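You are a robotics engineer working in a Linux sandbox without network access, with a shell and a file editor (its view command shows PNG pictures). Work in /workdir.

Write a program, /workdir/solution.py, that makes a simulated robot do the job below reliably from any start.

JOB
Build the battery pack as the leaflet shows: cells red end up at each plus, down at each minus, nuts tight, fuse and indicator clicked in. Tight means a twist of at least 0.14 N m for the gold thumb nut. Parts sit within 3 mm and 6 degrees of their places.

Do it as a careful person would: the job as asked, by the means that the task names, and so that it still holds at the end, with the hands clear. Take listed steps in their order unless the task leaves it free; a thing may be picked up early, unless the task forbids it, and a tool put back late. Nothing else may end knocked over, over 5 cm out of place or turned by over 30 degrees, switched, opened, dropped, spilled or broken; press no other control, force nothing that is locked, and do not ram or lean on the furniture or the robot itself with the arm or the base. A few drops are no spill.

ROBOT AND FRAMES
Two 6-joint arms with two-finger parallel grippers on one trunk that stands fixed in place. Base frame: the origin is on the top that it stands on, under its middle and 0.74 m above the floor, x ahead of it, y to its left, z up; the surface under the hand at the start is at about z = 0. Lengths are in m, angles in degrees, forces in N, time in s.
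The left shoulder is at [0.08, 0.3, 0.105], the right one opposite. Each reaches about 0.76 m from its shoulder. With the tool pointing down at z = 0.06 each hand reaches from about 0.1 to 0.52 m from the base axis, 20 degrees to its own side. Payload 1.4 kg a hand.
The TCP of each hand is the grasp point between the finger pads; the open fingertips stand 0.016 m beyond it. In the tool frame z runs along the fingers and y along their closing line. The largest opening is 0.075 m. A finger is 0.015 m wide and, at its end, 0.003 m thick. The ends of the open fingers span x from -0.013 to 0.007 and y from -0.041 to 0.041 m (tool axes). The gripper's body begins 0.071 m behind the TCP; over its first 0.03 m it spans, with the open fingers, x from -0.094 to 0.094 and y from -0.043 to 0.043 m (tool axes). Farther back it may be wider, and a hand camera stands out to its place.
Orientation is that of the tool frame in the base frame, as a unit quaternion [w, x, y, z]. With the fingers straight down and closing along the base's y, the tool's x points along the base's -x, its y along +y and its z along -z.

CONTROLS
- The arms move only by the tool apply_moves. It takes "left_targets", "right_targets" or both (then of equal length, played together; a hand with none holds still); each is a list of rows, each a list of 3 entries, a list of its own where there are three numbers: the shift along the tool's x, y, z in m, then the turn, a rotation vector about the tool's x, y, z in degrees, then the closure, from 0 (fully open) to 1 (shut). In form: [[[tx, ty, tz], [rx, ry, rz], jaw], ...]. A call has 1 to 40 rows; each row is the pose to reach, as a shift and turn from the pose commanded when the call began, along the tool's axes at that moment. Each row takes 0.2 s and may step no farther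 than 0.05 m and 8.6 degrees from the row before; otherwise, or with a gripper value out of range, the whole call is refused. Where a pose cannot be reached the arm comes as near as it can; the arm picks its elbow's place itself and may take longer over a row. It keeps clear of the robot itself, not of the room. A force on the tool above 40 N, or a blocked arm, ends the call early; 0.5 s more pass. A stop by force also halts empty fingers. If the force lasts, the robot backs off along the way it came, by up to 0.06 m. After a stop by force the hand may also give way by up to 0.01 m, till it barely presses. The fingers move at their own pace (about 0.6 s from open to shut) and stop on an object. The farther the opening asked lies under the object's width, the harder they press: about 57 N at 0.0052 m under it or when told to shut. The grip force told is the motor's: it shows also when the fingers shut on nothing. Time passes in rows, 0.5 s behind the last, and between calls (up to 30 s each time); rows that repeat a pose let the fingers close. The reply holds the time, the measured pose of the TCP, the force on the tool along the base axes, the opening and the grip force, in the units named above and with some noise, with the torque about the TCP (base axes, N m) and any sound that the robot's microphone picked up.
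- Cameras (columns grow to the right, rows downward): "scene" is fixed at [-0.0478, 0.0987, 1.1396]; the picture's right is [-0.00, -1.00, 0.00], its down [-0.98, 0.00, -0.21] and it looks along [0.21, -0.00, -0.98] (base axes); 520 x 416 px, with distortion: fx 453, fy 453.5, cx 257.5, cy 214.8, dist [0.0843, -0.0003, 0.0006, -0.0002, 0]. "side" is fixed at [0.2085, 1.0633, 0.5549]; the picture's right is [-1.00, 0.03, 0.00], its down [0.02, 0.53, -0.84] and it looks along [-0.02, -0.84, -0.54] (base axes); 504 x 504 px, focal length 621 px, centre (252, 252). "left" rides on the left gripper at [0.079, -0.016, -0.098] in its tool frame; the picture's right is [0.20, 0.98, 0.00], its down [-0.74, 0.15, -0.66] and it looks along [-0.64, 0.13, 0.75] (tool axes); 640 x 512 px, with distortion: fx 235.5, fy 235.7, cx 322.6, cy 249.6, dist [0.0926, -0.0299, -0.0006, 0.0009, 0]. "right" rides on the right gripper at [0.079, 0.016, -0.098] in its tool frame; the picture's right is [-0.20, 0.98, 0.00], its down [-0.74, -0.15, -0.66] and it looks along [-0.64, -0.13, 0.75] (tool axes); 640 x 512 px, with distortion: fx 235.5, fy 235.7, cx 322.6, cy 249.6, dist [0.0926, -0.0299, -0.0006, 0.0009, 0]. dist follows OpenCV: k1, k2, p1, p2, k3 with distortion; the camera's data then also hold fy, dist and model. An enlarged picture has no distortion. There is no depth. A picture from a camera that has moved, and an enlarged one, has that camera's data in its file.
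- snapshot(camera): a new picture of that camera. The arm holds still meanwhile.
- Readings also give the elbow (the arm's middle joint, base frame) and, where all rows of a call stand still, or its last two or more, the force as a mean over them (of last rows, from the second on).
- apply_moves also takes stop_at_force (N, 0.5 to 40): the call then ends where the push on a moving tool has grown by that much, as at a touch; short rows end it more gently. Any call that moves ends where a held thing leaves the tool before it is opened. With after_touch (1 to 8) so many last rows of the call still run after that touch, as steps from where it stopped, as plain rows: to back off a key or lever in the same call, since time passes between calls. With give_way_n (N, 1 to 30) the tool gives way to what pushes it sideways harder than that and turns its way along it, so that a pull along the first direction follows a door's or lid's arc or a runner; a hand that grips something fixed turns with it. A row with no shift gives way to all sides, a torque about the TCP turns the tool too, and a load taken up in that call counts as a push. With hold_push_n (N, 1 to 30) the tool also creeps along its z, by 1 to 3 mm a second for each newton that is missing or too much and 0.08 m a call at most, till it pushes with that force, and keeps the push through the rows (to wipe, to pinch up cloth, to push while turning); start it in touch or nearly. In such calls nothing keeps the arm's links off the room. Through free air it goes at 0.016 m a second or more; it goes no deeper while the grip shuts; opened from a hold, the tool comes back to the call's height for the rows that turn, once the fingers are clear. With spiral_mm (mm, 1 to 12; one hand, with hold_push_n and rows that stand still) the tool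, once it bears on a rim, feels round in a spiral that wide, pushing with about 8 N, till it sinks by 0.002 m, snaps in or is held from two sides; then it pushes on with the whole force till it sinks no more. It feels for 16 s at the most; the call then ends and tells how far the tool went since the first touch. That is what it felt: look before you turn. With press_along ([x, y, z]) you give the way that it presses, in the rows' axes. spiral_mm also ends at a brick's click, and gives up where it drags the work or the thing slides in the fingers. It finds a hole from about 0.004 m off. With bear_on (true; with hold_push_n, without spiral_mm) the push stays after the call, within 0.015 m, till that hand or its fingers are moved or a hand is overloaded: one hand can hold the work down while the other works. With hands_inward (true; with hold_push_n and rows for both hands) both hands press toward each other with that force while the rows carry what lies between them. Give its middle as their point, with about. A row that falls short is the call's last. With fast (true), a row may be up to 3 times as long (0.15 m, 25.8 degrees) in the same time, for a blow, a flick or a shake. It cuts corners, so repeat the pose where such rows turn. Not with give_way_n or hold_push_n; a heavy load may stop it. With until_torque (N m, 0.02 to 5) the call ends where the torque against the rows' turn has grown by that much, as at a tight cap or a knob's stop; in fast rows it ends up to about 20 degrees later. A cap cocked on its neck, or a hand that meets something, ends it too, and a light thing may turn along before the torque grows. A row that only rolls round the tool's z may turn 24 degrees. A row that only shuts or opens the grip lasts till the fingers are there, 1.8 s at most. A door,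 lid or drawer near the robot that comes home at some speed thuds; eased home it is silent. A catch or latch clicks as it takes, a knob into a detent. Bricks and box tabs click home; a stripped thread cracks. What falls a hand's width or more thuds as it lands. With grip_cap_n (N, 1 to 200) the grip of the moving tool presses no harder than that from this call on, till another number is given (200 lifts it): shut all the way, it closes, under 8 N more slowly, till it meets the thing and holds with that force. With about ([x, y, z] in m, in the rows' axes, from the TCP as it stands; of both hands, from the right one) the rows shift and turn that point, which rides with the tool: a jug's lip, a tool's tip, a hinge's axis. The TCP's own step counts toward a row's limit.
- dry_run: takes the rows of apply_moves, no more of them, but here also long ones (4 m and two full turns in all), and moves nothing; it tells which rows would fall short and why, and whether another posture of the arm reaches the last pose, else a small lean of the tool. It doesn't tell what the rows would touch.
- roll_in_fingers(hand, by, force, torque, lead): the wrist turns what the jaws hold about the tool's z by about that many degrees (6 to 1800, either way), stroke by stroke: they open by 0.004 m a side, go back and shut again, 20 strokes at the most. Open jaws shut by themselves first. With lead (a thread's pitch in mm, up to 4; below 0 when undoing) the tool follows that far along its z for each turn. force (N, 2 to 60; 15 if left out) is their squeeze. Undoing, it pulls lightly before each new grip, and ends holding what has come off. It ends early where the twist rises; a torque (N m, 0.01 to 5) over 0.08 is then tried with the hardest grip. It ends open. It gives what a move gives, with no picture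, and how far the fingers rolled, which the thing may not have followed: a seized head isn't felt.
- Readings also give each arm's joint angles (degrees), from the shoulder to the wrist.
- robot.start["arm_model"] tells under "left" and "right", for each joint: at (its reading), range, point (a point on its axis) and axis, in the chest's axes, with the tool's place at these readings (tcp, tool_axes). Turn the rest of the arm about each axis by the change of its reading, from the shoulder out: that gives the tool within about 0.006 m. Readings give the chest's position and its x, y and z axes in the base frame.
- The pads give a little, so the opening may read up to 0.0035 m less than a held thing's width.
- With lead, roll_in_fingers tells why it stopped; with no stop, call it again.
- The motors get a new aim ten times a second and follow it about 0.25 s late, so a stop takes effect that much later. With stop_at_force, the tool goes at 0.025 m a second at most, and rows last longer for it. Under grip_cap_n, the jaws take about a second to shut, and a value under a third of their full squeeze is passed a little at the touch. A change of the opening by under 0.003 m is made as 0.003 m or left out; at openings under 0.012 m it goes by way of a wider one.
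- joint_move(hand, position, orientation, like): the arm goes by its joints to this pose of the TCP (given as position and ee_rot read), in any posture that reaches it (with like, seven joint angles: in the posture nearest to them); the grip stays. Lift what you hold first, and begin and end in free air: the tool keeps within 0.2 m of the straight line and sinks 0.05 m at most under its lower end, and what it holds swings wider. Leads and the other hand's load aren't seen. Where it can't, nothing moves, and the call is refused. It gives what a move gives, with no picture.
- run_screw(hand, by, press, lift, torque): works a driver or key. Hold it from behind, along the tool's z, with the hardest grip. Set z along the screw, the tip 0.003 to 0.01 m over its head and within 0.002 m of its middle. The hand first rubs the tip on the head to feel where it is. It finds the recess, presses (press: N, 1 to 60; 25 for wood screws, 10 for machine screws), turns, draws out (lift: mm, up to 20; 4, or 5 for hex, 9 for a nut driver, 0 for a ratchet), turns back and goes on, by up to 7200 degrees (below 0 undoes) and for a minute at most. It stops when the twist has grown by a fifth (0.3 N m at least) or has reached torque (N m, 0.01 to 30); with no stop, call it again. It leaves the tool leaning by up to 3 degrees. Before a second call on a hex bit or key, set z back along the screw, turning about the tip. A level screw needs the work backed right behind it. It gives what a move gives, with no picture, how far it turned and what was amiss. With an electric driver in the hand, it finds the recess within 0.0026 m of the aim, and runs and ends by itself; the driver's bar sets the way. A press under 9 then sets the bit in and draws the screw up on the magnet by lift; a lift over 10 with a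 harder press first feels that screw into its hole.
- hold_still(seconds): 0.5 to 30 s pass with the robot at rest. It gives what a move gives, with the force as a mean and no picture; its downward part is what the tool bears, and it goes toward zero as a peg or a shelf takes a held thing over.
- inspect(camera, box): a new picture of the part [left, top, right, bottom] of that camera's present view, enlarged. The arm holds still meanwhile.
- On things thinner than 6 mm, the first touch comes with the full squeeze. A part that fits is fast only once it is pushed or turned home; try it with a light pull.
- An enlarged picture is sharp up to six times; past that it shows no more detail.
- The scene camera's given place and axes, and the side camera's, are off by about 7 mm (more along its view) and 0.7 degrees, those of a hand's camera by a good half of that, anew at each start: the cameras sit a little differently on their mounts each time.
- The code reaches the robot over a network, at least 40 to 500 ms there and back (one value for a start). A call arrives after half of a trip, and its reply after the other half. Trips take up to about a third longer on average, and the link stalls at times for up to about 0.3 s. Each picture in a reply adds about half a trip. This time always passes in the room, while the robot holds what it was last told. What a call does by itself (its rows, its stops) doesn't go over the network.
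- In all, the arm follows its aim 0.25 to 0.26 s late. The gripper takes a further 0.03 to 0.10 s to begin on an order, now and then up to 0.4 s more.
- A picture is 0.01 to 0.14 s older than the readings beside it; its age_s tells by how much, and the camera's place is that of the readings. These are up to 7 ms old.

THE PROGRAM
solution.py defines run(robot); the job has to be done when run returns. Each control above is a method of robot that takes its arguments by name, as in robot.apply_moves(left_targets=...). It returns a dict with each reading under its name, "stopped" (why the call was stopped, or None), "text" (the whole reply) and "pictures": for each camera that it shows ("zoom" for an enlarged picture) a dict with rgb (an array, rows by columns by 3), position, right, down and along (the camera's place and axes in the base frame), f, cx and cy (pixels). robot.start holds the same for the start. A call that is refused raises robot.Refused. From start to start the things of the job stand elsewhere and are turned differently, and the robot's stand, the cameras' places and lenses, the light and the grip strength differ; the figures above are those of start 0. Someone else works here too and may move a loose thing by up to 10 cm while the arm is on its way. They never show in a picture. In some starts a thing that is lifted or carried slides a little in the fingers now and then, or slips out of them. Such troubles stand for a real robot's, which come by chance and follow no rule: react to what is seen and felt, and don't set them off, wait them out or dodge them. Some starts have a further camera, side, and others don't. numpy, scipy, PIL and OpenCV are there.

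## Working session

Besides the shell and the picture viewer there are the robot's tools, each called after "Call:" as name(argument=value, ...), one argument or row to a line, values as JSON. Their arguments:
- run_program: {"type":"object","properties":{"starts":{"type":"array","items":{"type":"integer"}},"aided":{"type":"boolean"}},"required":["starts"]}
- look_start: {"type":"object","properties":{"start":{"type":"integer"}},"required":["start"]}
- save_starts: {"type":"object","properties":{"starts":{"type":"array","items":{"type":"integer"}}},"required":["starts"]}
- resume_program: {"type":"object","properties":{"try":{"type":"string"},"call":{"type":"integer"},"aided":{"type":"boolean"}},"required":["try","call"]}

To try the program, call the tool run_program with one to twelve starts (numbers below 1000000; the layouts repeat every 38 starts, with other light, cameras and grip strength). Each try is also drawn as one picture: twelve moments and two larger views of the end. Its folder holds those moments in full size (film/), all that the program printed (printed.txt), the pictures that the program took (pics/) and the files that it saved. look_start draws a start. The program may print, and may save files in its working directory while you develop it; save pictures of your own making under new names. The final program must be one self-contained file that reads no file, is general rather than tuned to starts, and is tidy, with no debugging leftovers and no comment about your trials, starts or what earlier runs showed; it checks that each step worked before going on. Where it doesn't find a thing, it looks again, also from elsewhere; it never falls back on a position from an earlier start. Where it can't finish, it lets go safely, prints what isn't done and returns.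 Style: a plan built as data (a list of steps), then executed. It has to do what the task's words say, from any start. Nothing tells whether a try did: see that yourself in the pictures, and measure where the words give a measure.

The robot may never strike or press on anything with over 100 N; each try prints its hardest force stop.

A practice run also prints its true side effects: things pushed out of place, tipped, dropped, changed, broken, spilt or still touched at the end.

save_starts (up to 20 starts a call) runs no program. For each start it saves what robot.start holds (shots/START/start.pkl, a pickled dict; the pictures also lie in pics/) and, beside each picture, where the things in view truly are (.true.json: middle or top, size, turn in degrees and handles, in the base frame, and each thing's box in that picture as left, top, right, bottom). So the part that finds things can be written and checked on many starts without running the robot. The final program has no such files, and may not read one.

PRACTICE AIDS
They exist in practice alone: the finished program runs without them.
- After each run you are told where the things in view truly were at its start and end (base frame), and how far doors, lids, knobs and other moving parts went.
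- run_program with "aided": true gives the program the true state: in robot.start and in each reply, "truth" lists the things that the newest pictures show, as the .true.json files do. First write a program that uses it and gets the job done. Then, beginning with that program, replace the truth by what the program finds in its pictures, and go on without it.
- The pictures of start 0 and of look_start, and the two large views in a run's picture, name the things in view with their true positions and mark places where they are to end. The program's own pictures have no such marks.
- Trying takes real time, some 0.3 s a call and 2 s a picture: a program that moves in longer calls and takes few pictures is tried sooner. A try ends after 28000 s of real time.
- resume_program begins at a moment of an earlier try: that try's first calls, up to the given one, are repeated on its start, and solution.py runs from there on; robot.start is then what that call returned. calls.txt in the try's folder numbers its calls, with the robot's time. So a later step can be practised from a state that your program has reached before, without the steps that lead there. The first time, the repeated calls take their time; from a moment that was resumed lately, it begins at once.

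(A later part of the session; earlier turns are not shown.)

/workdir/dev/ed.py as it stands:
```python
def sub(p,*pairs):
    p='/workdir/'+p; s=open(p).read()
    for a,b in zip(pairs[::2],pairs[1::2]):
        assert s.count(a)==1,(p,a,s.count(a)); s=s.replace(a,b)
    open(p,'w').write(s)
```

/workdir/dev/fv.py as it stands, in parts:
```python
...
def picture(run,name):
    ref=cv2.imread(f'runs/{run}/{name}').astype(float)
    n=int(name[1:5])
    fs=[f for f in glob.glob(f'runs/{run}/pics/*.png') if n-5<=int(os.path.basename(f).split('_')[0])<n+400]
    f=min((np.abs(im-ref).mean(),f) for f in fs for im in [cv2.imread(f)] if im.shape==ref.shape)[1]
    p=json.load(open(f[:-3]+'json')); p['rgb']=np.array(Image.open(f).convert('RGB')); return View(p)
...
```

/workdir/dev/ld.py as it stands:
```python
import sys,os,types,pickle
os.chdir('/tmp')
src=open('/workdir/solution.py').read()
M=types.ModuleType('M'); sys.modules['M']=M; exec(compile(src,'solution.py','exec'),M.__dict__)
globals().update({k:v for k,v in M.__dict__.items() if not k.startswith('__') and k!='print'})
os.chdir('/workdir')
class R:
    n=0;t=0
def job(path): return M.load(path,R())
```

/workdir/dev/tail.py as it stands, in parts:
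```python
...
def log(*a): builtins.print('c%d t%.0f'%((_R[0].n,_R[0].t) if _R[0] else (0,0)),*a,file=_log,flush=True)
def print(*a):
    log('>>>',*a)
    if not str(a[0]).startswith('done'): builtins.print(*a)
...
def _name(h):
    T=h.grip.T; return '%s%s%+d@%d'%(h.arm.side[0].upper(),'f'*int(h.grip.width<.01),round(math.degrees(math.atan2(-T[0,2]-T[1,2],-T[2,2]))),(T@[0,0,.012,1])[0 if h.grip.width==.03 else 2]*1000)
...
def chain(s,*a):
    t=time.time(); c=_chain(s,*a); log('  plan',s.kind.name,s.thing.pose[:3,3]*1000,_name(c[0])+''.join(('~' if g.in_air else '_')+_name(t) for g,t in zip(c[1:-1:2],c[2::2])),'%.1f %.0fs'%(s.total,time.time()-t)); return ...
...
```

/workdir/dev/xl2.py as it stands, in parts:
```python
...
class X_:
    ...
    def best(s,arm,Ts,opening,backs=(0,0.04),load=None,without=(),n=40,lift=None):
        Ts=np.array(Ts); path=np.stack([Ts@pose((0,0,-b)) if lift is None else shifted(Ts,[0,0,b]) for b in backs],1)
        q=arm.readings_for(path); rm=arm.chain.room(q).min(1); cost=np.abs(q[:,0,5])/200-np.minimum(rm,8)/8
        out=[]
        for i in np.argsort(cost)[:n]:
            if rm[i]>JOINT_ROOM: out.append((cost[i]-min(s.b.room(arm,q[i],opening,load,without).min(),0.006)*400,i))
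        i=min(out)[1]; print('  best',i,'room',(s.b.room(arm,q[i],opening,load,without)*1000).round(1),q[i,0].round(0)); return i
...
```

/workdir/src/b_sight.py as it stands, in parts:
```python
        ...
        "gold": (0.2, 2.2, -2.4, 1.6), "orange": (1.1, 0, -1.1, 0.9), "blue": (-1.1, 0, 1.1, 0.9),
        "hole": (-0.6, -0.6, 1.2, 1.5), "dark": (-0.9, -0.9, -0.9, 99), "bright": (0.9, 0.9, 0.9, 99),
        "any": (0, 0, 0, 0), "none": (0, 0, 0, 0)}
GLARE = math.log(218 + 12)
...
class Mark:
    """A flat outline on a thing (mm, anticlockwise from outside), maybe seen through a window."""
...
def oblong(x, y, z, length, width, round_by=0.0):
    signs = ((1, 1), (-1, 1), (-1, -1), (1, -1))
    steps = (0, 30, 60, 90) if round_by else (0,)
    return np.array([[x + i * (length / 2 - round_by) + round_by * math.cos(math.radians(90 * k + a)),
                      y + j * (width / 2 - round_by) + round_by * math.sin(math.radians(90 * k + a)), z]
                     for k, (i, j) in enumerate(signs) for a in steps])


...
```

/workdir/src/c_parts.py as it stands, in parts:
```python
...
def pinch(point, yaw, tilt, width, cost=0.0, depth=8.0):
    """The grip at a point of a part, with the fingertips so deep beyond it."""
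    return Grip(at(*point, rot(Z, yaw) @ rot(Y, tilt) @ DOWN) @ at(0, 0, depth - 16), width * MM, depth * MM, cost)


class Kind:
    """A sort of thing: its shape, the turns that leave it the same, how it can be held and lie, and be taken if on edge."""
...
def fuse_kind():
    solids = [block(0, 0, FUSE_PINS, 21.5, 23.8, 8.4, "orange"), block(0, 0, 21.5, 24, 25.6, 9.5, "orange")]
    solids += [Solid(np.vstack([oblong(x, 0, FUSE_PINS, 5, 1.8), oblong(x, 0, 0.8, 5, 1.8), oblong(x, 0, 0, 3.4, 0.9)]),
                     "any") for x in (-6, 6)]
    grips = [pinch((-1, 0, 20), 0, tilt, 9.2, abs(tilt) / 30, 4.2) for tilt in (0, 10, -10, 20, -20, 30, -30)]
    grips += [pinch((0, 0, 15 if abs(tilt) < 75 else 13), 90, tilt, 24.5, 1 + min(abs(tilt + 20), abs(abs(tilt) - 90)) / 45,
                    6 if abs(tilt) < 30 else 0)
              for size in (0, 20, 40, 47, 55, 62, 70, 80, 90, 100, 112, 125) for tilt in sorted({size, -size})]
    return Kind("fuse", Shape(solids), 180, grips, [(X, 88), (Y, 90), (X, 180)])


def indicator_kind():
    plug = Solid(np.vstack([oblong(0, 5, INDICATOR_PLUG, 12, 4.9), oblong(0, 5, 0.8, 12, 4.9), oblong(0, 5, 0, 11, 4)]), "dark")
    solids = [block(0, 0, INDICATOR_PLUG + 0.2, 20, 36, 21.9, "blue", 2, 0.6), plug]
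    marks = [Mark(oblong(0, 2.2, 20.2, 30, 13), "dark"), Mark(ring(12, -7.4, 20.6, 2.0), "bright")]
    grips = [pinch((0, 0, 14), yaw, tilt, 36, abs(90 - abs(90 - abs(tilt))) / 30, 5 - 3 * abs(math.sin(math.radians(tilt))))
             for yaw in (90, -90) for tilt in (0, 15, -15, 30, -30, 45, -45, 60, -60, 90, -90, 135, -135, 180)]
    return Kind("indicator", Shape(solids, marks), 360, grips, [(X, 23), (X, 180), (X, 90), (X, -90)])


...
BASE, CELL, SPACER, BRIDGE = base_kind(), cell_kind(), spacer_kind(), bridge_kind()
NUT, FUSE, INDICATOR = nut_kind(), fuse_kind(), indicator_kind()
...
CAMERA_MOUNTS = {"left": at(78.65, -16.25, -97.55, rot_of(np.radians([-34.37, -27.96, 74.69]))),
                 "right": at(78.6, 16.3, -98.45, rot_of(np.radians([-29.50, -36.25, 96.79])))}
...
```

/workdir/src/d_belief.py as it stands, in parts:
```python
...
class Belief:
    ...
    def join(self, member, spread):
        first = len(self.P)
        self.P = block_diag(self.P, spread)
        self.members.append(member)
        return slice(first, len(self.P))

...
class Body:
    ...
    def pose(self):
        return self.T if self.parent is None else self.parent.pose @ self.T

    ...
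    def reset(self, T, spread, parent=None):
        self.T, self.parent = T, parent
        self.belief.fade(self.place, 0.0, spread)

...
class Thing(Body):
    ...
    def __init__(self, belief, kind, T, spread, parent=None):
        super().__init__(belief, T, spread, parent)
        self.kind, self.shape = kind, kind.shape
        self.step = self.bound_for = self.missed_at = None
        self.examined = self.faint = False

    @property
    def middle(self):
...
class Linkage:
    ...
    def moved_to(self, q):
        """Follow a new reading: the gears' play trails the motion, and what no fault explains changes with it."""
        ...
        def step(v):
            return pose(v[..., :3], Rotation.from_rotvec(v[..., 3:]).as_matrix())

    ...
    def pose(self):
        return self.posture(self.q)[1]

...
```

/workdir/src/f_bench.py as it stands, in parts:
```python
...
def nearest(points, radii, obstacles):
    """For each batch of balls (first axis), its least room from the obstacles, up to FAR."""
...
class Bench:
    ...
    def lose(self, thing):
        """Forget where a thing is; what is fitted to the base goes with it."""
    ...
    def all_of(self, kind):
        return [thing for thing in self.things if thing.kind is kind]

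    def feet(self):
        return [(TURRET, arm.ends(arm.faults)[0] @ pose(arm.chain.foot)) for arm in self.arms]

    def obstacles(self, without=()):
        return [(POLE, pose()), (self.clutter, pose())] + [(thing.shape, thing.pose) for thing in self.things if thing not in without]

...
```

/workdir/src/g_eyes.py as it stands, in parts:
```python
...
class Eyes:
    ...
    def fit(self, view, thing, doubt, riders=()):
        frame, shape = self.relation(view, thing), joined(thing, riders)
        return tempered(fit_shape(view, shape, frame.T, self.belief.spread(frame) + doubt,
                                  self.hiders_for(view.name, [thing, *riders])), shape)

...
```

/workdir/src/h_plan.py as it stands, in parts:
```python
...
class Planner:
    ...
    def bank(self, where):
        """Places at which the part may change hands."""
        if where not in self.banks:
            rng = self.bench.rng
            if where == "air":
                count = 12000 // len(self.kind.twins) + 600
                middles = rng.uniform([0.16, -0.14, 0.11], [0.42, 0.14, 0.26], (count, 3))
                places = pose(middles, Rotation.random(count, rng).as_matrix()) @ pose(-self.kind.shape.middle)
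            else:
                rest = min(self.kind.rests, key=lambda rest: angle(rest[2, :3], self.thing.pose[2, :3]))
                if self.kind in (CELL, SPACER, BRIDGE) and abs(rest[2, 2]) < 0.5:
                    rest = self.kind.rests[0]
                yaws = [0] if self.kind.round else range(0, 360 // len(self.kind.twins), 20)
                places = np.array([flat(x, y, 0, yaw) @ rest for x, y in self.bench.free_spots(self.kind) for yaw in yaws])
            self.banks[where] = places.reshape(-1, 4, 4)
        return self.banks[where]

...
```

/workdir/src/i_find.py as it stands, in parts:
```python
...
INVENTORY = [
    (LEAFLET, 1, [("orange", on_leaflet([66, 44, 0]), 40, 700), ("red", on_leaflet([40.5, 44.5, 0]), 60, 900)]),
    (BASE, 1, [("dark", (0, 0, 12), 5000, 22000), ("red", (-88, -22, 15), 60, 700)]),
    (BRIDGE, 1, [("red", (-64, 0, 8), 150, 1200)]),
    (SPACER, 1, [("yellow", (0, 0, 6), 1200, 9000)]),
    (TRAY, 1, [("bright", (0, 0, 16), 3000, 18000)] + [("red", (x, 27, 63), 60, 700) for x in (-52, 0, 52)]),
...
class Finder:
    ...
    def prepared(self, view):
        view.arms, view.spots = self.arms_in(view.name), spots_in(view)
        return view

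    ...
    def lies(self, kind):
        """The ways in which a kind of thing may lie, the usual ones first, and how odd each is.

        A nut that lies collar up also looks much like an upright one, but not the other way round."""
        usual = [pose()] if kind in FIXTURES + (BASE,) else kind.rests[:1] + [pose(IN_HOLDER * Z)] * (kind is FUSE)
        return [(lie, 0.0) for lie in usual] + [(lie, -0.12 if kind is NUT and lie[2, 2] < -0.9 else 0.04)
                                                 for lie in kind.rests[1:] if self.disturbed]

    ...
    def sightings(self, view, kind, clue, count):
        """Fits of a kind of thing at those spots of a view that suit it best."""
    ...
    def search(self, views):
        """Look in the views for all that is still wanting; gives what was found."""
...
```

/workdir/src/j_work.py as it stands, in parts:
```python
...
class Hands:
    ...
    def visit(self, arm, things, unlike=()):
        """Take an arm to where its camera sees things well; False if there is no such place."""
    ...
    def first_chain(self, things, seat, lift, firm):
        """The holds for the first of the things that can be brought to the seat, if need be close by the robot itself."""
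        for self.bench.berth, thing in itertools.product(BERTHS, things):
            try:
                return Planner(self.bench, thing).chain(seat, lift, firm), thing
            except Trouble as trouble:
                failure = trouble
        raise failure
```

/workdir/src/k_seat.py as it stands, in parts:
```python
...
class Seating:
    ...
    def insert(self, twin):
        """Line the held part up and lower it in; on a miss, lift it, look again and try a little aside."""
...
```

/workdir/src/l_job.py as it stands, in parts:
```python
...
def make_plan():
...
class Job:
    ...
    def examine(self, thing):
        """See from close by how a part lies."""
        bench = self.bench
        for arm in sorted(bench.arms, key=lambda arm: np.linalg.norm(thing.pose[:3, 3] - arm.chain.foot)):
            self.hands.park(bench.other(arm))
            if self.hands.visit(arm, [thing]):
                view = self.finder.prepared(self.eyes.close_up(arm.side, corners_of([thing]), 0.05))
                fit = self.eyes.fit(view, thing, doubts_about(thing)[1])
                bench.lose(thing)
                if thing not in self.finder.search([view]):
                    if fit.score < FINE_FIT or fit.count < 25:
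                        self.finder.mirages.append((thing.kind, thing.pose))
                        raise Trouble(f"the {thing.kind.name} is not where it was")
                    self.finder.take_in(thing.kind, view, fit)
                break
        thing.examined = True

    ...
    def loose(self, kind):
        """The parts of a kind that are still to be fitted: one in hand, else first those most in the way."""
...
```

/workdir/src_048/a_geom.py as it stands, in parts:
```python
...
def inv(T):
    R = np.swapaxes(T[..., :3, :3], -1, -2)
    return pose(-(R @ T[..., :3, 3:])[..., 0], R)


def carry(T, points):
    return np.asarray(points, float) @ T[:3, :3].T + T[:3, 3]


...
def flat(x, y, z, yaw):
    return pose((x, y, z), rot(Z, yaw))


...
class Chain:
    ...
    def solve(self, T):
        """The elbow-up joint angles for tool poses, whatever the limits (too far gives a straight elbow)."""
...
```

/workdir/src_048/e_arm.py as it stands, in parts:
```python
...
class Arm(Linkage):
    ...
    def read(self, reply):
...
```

View /workdir/view/m.png

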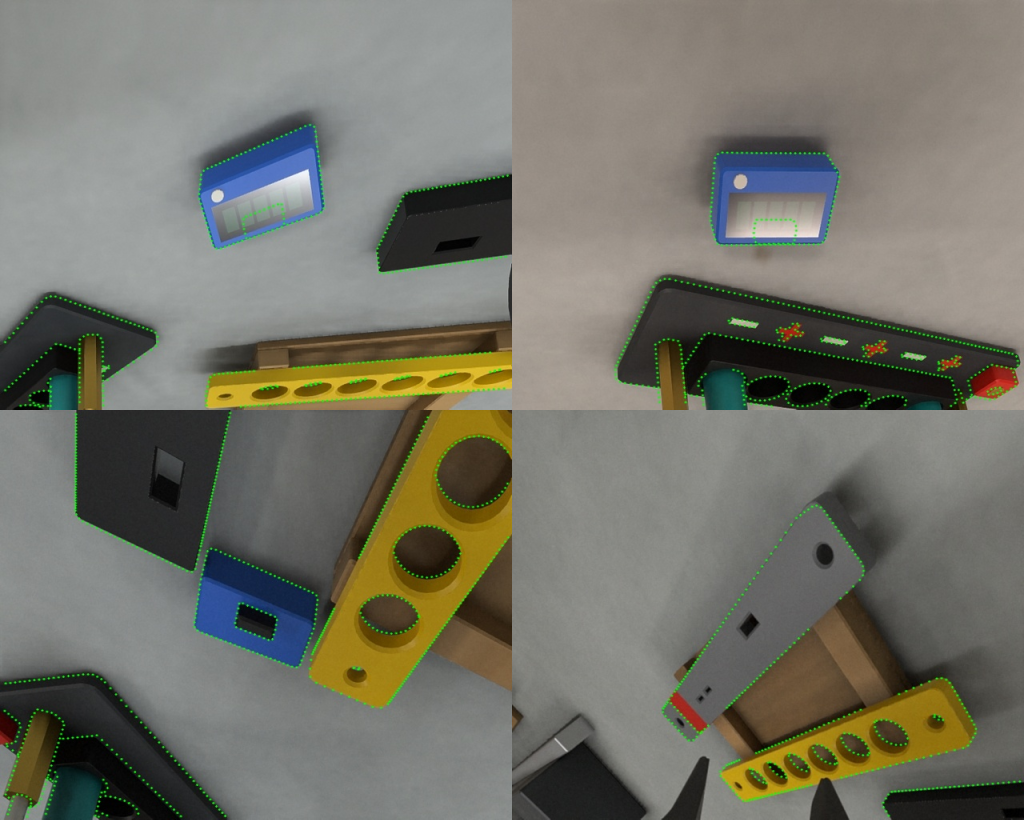

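```bash
cd /workdir; python3 - <<'E'
import sys; sys.path.insert(0,'dev')
from ed import sub
sub('src/b_sight.py','''"hole": (-0.6, -0.6, 1.2, 1.5), "dark": (-0.9, -0.9, -0.9, 99), "bright": (0.9, 0.9, 0.9, 99),
        "any": (0, 0, 0, 0), "none": (0, 0, 0, 0)}''','''"hole": (-0.6, -0.6, 1.2, 1.5), "glass": (1.1, 0, -1.1, 0.9), "dark": (-0.9, -0.9, -0.9, 99),
        "bright": (0.9, 0.9, 0.9, 99), "any": (0, 0, 0, 0), "none": (0, 0, 0, 0)}''')
sub('src/c_parts.py','''Mark(oblong(0, 2.2, 20.2, 30, 13), "dark")''','''Mark(oblong(0, 2.2, 20.2, 30, 13), "glass")''',
'''    return Kind("indicator"''','''    grips += [pinch((0, 0, 13.5), yaw, tilt, 22, 3 + abs(90 - abs(90 - abs(tilt))) / 30, 4 - 2 * abs(math.sin(math.radians(tilt))))
              for yaw in (0, 180) for tilt in (0, 25, -25, 55, -55, 150, -150, 180)]
    return Kind("indicator"''')
sub('src/i_find.py','''        A nut that lies collar up also looks much like an upright one, but not the other way round."""''',
'''        A nut that lies collar up also looks much like an upright one, but not the other way round;
        a plain face of the bridge or the indicator is easily seen in any outline of theirs."""''',
'''        return [(lie, 0.0) for lie in usual] + [(lie, -0.12 if kind is NUT and lie[2, 2] < -0.9 else 0.04)
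''','''        odd = 0.12 if kind in (BRIDGE, INDICATOR) else 0.04
        return [(lie, 0.0) for lie in usual] + [(lie, -0.12 if kind is NUT and lie[2, 2] < -0.9 else odd)
''')
E
python3 dev/build.py dev; cat dev/fv.py; ls dev
```

```text
3021 lines
"""python3 dev/fv.py run state call kindindex side: rerun the finder on the picture behind f<call>.jpg"""
import sys,glob; sys.path.insert(0,'/workdir/dev')
from ld import *
import json
from PIL import Image
def picture(run,name):
    ref=cv2.imread(f'runs/{run}/{name}').astype(float)
    n=int(name[1:5])
    fs=[f for f in glob.glob(f'runs/{run}/pics/*.png') if n-5<=int(os.path.basename(f).split('_')[0])<n+400]
    f=min((np.abs(im-ref).mean(),f) for f in fs for im in [cv2.imread(f)] if im.shape==ref.shape)[1]
    p=json.load(open(f[:-3]+'json')); p['rgb']=np.array(Image.open(f).convert('RGB')); return View(p)
if __name__=='__main__':
    run,state,call,k,side=sys.argv[1:6]
    j=job(f'/workdir/runs/{run}/{state}.pkl'); kind,count,clues=INVENTORY[int(k)]
    v=picture(run,'f%04d.jpg'%int(call)); arm=j.bench.arms[side=='right']; arm.moved_to(arm.chain.solve(v.told@inv(CAMERA_MOUNTS[side])))
    v.name=side; v.pose=arm.camera.pose
    th=j.bench.all_of(kind)[0]; print(th.pose[:3,3]); j.bench.lose(th)
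    v=j.finder.prepared(v); mid,a=v.spots[clues[0][0]]; pl=v.at_height(mid,clues[0][1][2]/1000)
    print(mid,pl,a*np.linalg.norm(pl-v.pose[:3,3],axis=1)**2*1e6)
    for t in j.bench.things: print(t.kind.name, v.covered([(t.shape,t.pose,0.001)])[mid[:,1].astype(int),mid[:,0].astype(int)])
    print([s.merit for s in j.finder.sightings(v,kind,clues[0],1)]); print(arm.chain.limits,arm.chain.crook)
    h,s,val=tints(v); print(h[250,300],s[250,300],val[250,300])
__pycache__
an1.py
armdata.pkl
armfit.py
armfit2.py
armfit3.py
armfit4.py
basefits.pkl
build.py
bundle.py
drv.py
ed.py
fnd.py
fric.py
fric2.py
fusetab.py
fv.py
g_base.pkl
geo.py
geo2.py
geo3.py
geo4.py
geo5.py
kin0.py
ld.py
mont.py
nutx.py
off.py
opt.py
pole.pkl
pole.py
pole2.py
probe3.py
rect.py
selfc.py
selfd.py
selfe.py
selff.py
short.py
stiff.py
survey.py
survey2.py
t1.py
t2.py
t3.py
t4.py
tail.py
why.py
xl2.py
xlib.py
```

```bash
cd /workdir; cat > dev/lies.py <<'E'
"""python3 dev/lies.py kind runglob...: rerun the finder on close-ups, merits by lie"""
import sys,glob,re; sys.path.insert(0,'/workdir/dev')
from fv import *
name=sys.argv[1]; kind,count,clues=[x for x in INVENTORY if x[0].name==name][0]
for g in sys.argv[2:]:
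  for d in sorted(glob.glob('runs/'+g)):
    run=d.split('/')[1]; seen=0
    for m in re.finditer(r'c(\d+) t\d+   find %s \w+ (left|right) (.*)'%name,open(d+'/log.txt').read()):
        call,side=int(m[1]),m[2]; seen+=1
        st=[(int(re.search(r'_(\d+)\.pkl',f)[1]),f) for f in glob.glob(d+'/s*_*.pkl')]; st=[x for x in st if x[0]<call]
        if not st or seen>2 or not os.path.exists(d+'/f%04d.jpg'%call): continue
        j=job('/workdir/'+max(st)[1])
        for t in j.bench.things: t.__dict__.setdefault('faint',False); t.__dict__.setdefault('missed_at',None)
        v=picture(run,'f%04d.jpg'%call); arm=j.bench.arms[side=='right']; arm.moved_to(arm.chain.solve(v.told@inv(CAMERA_MOUNTS[side])))
        v.name=side; v.pose=arm.camera.pose
        for th in j.bench.all_of(kind):
            if not th.step: j.bench.lose(th)
        v=j.finder.prepared(v); best={}
        for s in j.finder.sightings(v,kind,clues[0],1):
            k=round((v.pose@s.fit.T)[2,2]); best[k]=max(best.get(k,0),round(s.merit,2))
        print(run,call,sorted(best.items(),key=lambda x:-x[1]),'was',m[3][:4],flush=True)
E
OMP_NUM_THREADS=1 timeout 550 python3 dev/lies.py indicator '05[12]_*' & OMP_NUM_THREADS=1 timeout 550 python3 dev/lies.py bridge '05*_*' '04[18]_*' > /tmp/b.txt 2>&1; wait; cat /tmp/b.txt
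```

```text
051_start16 259 [(1, 0.99), (-1, 0.76), (0, 0.32)] was 0.99
051_start17 213 [(1, 0.96), (-1, 0.77), (0, 0.4)] was 0.97
051_start19 229 [(1, 0.95), (-1, 0.78), (0, 0.42)] was 0.97
051_start3 389 [(1, 0.98), (-1, 0.73), (0, 0.48)] was 1.00
051_start30 323 [(1, 0.93), (-1, 0.69), (0, 0.62)] was 0.93
051_start40 243 [(1, 0.95), (-1, 0.73), (0, 0.64)] was 0.82
051_start58 225 [(1, 0.95), (-1, 0.72), (0, 0.33)] was 0.96
052_start21 368 [(1, 0.93), (-1, 0.65)] was 0.93
052_start23 235 [(1, 1.0), (-1, 0.7), (0, 0.57)] was 0.78
052_start25 290 [(1, 0.99), (-1, 0.71), (0, 0.34)] was 1.00
052_start31 296 [(1, 0.98), (-1, 0.72), (0, 0.63)] was 1.00
052_start31 327 [(-1, 0.88), (1, 0.59)] was 0.96
052_start47 376 [(1, 1.0), (-1, 0.71), (0, 0.65)] was 0.79
051_start3 162 [(1, 0.97), (-1, 0.84), (0, 0.68)] was 0.98
051_start3 183 [(1, 0.96), (-1, 0.84), (0, 0.42)] was 0.96
052_start3 177 [(1, 0.85), (-1, 0.72), (0, 0.44)] was 0.80
```

```bash
cd /workdir; cat > dev/plans.py <<'E'
"""python3 dev/plans.py step seed n: plan from random lies"""
import sys,glob,time; sys.path.insert(0,'/workdir/dev')
from ld import *
k,seed,n=map(int,sys.argv[1:4]); rng=np.random.default_rng(seed)
files=sorted(glob.glob('/workdir/runs/04[1-8]_*/s%d_*.pkl'%k)); step=make_plan()[k]
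for i in range(n):
  for r,rest in enumerate(step.kind.rests):
    f=files[rng.integers(len(files))]; j=job(f); b=j.bench; b.misgivings=[]
    th=j.loose(step.kind)[0]
    if th.parent: continue
    base=b.all_of(BASE)[0]
    for _ in range(500):
        w=rng.random(); p=th.pose[:2,3]*w+base.pose[:2,3]*(1-w)+rng.normal(0,.05,2)
        T=flat(*p,0,rng.uniform(0,360))@rest
        pts=carry(T,step.kind.skin)
        if p[0]>.05 and nearest(pts[None],np.zeros(1),b.obstacles([th])+b.feet())[0]>0.001: break
    th.reset(T,np.eye(6)*1e-6); t=time.time()
    try: c=j.hands.first_chain([th],b.all_of(step.on)[0].pose@step.seat,step.clear,step.firm)[0]; res=M._name(c[0])+''.join(('~' if g.in_air else '_')+M._name(t) for g,t in zip(c[1:-1:2],c[2::2]))
    except Trouble as e: res='FAIL '+str(e)
    print(step.kind.name,r,f.split('/')[3],(p*1000).round(),res,'%.0fs'%(time.time()-t),flush=True)
E
export OMP_NUM_THREADS=1; (timeout 560 python3 dev/plans.py 12 1 5 > /tmp/p1.txt 2>&1 &  timeout 560 sh -c "python3 dev/plans.py 8 1 4; python3 dev/plans.py 11 1 4" > /tmp/p2.txt 2>&1; wait); cat /tmp/p1.txt /tmp/p2.txt
```

```text
indicator 0 041_start30 [147. 556.] L+30@14_L-15@13 0s
indicator 1 041_start30 [139. 653.] L+180@15_R-180@13~L-15@13 8s
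indicator 2 041_start3 [249. 392.] L+60@14~R-180@13~L+0@13 17s
indicator 3 041_start3 [167. 547.] L-90@14~R+150@12~L+0@13 7s
indicator 0 041_start3 [148. 566.] L+15@13_L+0@13 0s
indicator 1 041_start30 [320. 569.] L+180@15_R-180@13~L-15@13 7s
indicator 2 048_start47 [183. 214.] L+90@10_L+45@14 18s
indicator 3 041_start25 [251. 140.] L-135@13~R+25@14 2s
indicator 0 041_start31 [182.  85.] L-25@14_L+15@13 2s
indicator 1 041_start25 [125. 144.] L-180@13~R+0@13 1s
indicator 2 041_start25 [133.  69.] R+90@14~L-25@14 6s
indicator 3 041_start25 [176. 137.] R-45@14 3s
indicator 0 041_start19 [59. 70.] L+0@13 1s
indicator 1 048_start43 [166.  80.] L-180@15~R+0@13 1s
indicator 2 041_start25 [271. 154.] L+135@13~R+25@14 2s
indicator 3 041_start31 [194. 149.] R-135@13~L+0@13 3s
indicator 0 048_start56 [344. 147.] L+0@13 0s
indicator 1 041_start25 [131.  15.] L+180@13~R-15@13 1s
indicator 2 041_start31 [150. 121.] R+90@14~L-25@14 2s
indicator 3 041_start3 [252. 548.] L-90@14~R+150@12~L+0@13 7s
nut 0 041_start31 [ 181. -207.] R+0@7 4s
nut 1 048_start40 [282. -22.] R+180@9~L-10@8 9s
nut 2 041_start24 [246. -94.] R+45@9 2s
nut 3 041_start19 [ 193. -162.] R+10@8 4s
nut 0 041_start3 [264. 367.] L+0@7 3s
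nut 1 048_start40 [ 227. -149.] L+180@9~R-10@8 7s
nut 2 041_start30 [349. 515.] L-65@9 1s
nut 3 048_start56 [310. -50.] R-30@9 2s
nut 0 048_start40 [375. -37.] L+0@7 4s
nut 1 048_start50 [ 122. -198.] R+180@9~L-20@8 6s
nut 2 048_start56 [211. -46.] R-65@9 3s
nut 3 048_start43 [ 204. -202.] R-20@8 3s
nut 0 041_start19 [ 100. -109.] L+0@7 5s
nut 1 041_start31 [165. -65.] R+180@9~L-10@8 10s
nut 2 048_start43 [ 169. -190.] R-65@9 3s
nut 3 041_start24 [294.  -6.] L+10@8 4s
fuse 0 042_start19 [102.  37.] R+88@12_L+90@13~Rf-10@19 34s
fuse 1 042_start19 [199. 139.] FAIL no way was found to bring the fuse to its seat 67s
fuse 2 048_start47 [197. 262.] FAIL no way was found to bring the fuse to its seat 37s
fuse 0 042_start19 [115.  31.] L+80@13~Rf-10@19 5s
fuse 1 048_start43 [190. 244.] FAIL no way was found to bring the fuse to its seat 87s
fuse 2 042_start19 [125.  46.] FAIL no way was found to bring the fuse to its seat 33s
fuse 0 041_start30 [296. 695.] L-55@17 17s
fuse 1 042_start19 [92. 17.] FAIL no way was found to bring the fuse to its seat 82s
fuse 2 041_start19 [115.  13.] FAIL no way was found to bring the fuse to its seat 29s
fuse 0 048_start43 [297. 107.] L+90@13~Rf-10@19 4s
fuse 1 041_start3 [156. 504.] FAIL no way was found to bring the fuse to its seat 76s
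```

```bash
cd /workdir; python3 - <<'E'
import sys; sys.path.insert(0,'dev')
from ed import sub
sub('src/c_parts.py','''    return Kind("fuse"''','''    grips += [pinch((0, 0, 15), 0, tilt, 8.8, 4, 0) for tilt in (90, -90, 180)]
    return Kind("fuse"''')
sub('src/h_plan.py','''                if self.kind in (CELL, SPACER, BRIDGE) and abs(rest[2, 2]) < 0.5:''','''                if self.kind is FUSE or self.kind in (CELL, SPACER, BRIDGE) and abs(rest[2, 2]) < 0.5:''')
E
python3 dev/build.py dev
export OMP_NUM_THREADS=1; (timeout 560 sh -c "python3 dev/plans.py 11 1 4;  python3 dev/plans.py 3 1 3" > /tmp/p1.txt 2>&1 &  timeout 560 sh -c "python3 dev/plans.py 6 1 3; python3 dev/plans.py 7 1 3" > /tmp/p2.txt 2>&1; wait); cat /tmp/p1.txt /tmp/p2.txt
```

```text
3022 lines
fuse 0 042_start19 [102.  37.] R+88@12_L+90@13~Rf-10@19 38s
fuse 1 042_start19 [199. 139.] FAIL no way was found to bring the fuse to its seat 26s
fuse 2 048_start47 [197. 262.] Lf+180@11~R-20@13 27s
fuse 0 042_start19 [115.  31.] L+80@13~Rf-10@19 6s
fuse 1 048_start43 [190. 244.] FAIL no way was found to bring the fuse to its seat 24s
fuse 2 042_start19 [125.  46.] Rf+180@11~Lf+0@19 1s
fuse 0 041_start30 [296. 695.] L-55@17 21s
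fuse 1 042_start19 [92. 17.] FAIL no way was found to bring the fuse to its seat 10s
fuse 2 041_start19 [115.  13.] FAIL no way was found to bring the fuse to its seat 38s
fuse 0 048_start43 [297. 107.] L+90@13~Rf-10@19 5s
fuse 1 041_start3 [156. 504.] FAIL no way was found to bring the fuse to its seat 11s
fuse 2 041_start30 [261. 685.] Lf+180@11~R-55@17_L-55@17 27s
cell 0 041_start31 [ 331. -232.] R+0@53~L+150@10 2s
cell 1 048_start40 [319.   4.] L+165@11 1s
cell 2 041_start24 [ 478. -147.] FAIL no way was found to bring the cell to its seat 14s
cell 0 041_start19 [263. -77.] R+0@53~L+150@10 2s
cell 1 048_start56 [321. -45.] L+165@11 1s
cell 2 041_start25 [ 219. -298.] R-90@32~L+150@10 2s
cell 0 048_start58 [323. 104.] L+0@53~R+150@10 2s
cell 1 041_start3 [251. 370.] L+165@11 1s
cell 2 048_start50 [ 220. -347.] R-90@32~L+150@10 2s
spacer 0 041_start31 [166. 147.] L+0@0 3s
spacer 1 048_start40 [342. 369.] Lf-90@4~R-30@0 2s
spacer 0 041_start31 [287.  -2.] R+0@0 3s
spacer 1 048_start50 [399. -40.] Lf-90@4~R+0@0 2s
spacer 0 048_start47 [271. 203.] L+0@-25 1s
spacer 1 048_start50 [303. -14.] Lf-90@4~R+0@25 2s
bridge 0 041_start31 [196. 148.] L+0@-25 3s
bridge 1 048_start40 [291. 401.] L-180@0~R-30@-25 3s
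bridge 2 048_start58 [310. -23.] R+90@5~L+15@-44 3s
bridge 3 041_start31 [268.  98.] L-90@5~R+0@25 2s
bridge 0 041_start24 [319. 217.] L+0@0 1s
bridge 1 041_start19 [367.  25.] L-180@25~R+0@0 5s
bridge 2 048_start40 [449. 244.] L+90@5~R-15@-45 3s
bridge 3 048_start50 [ 392. -100.] L-90@5~R+0@0 3s
bridge 0 048_start43 [449. 166.] L-15@-25 2s
bridge 1 048_start40 [222. 127.] R+180@25~L-15@-25 3s
bridge 2 041_start31 [350. 119.] L+90@5~R+0@25 2s
bridge 3 048_start58 [335. 178.] L-90@5~R+15@0 2s
```

```bash
cd /workdir; python3 - <<'E'
import sys; sys.path.insert(0,'dev')
from ed import sub
sub('src/d_belief.py','''        self.examined = self.faint = False
''','''        self.examined = self.faint = False
        self.seen_from = []
''')
sub('src/l_job.py','''        """See from close by how a part lies."""''','''        """See from close by how a part lies, from another side than the last time."""''',
'''            if self.hands.visit(arm, [thing]):
                view =''','''            if self.hands.visit(arm, [thing], thing.seen_from):
                thing.seen_from = [arm.camera.pose[:3, 3]]
                view =''')
sub('src/j_work.py','''                failure = trouble
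        raise failure''','''                failure = trouble
        things[0].examined = False
        raise failure''')
E
python3 dev/build.py dev
```

```text
3025 lines
```

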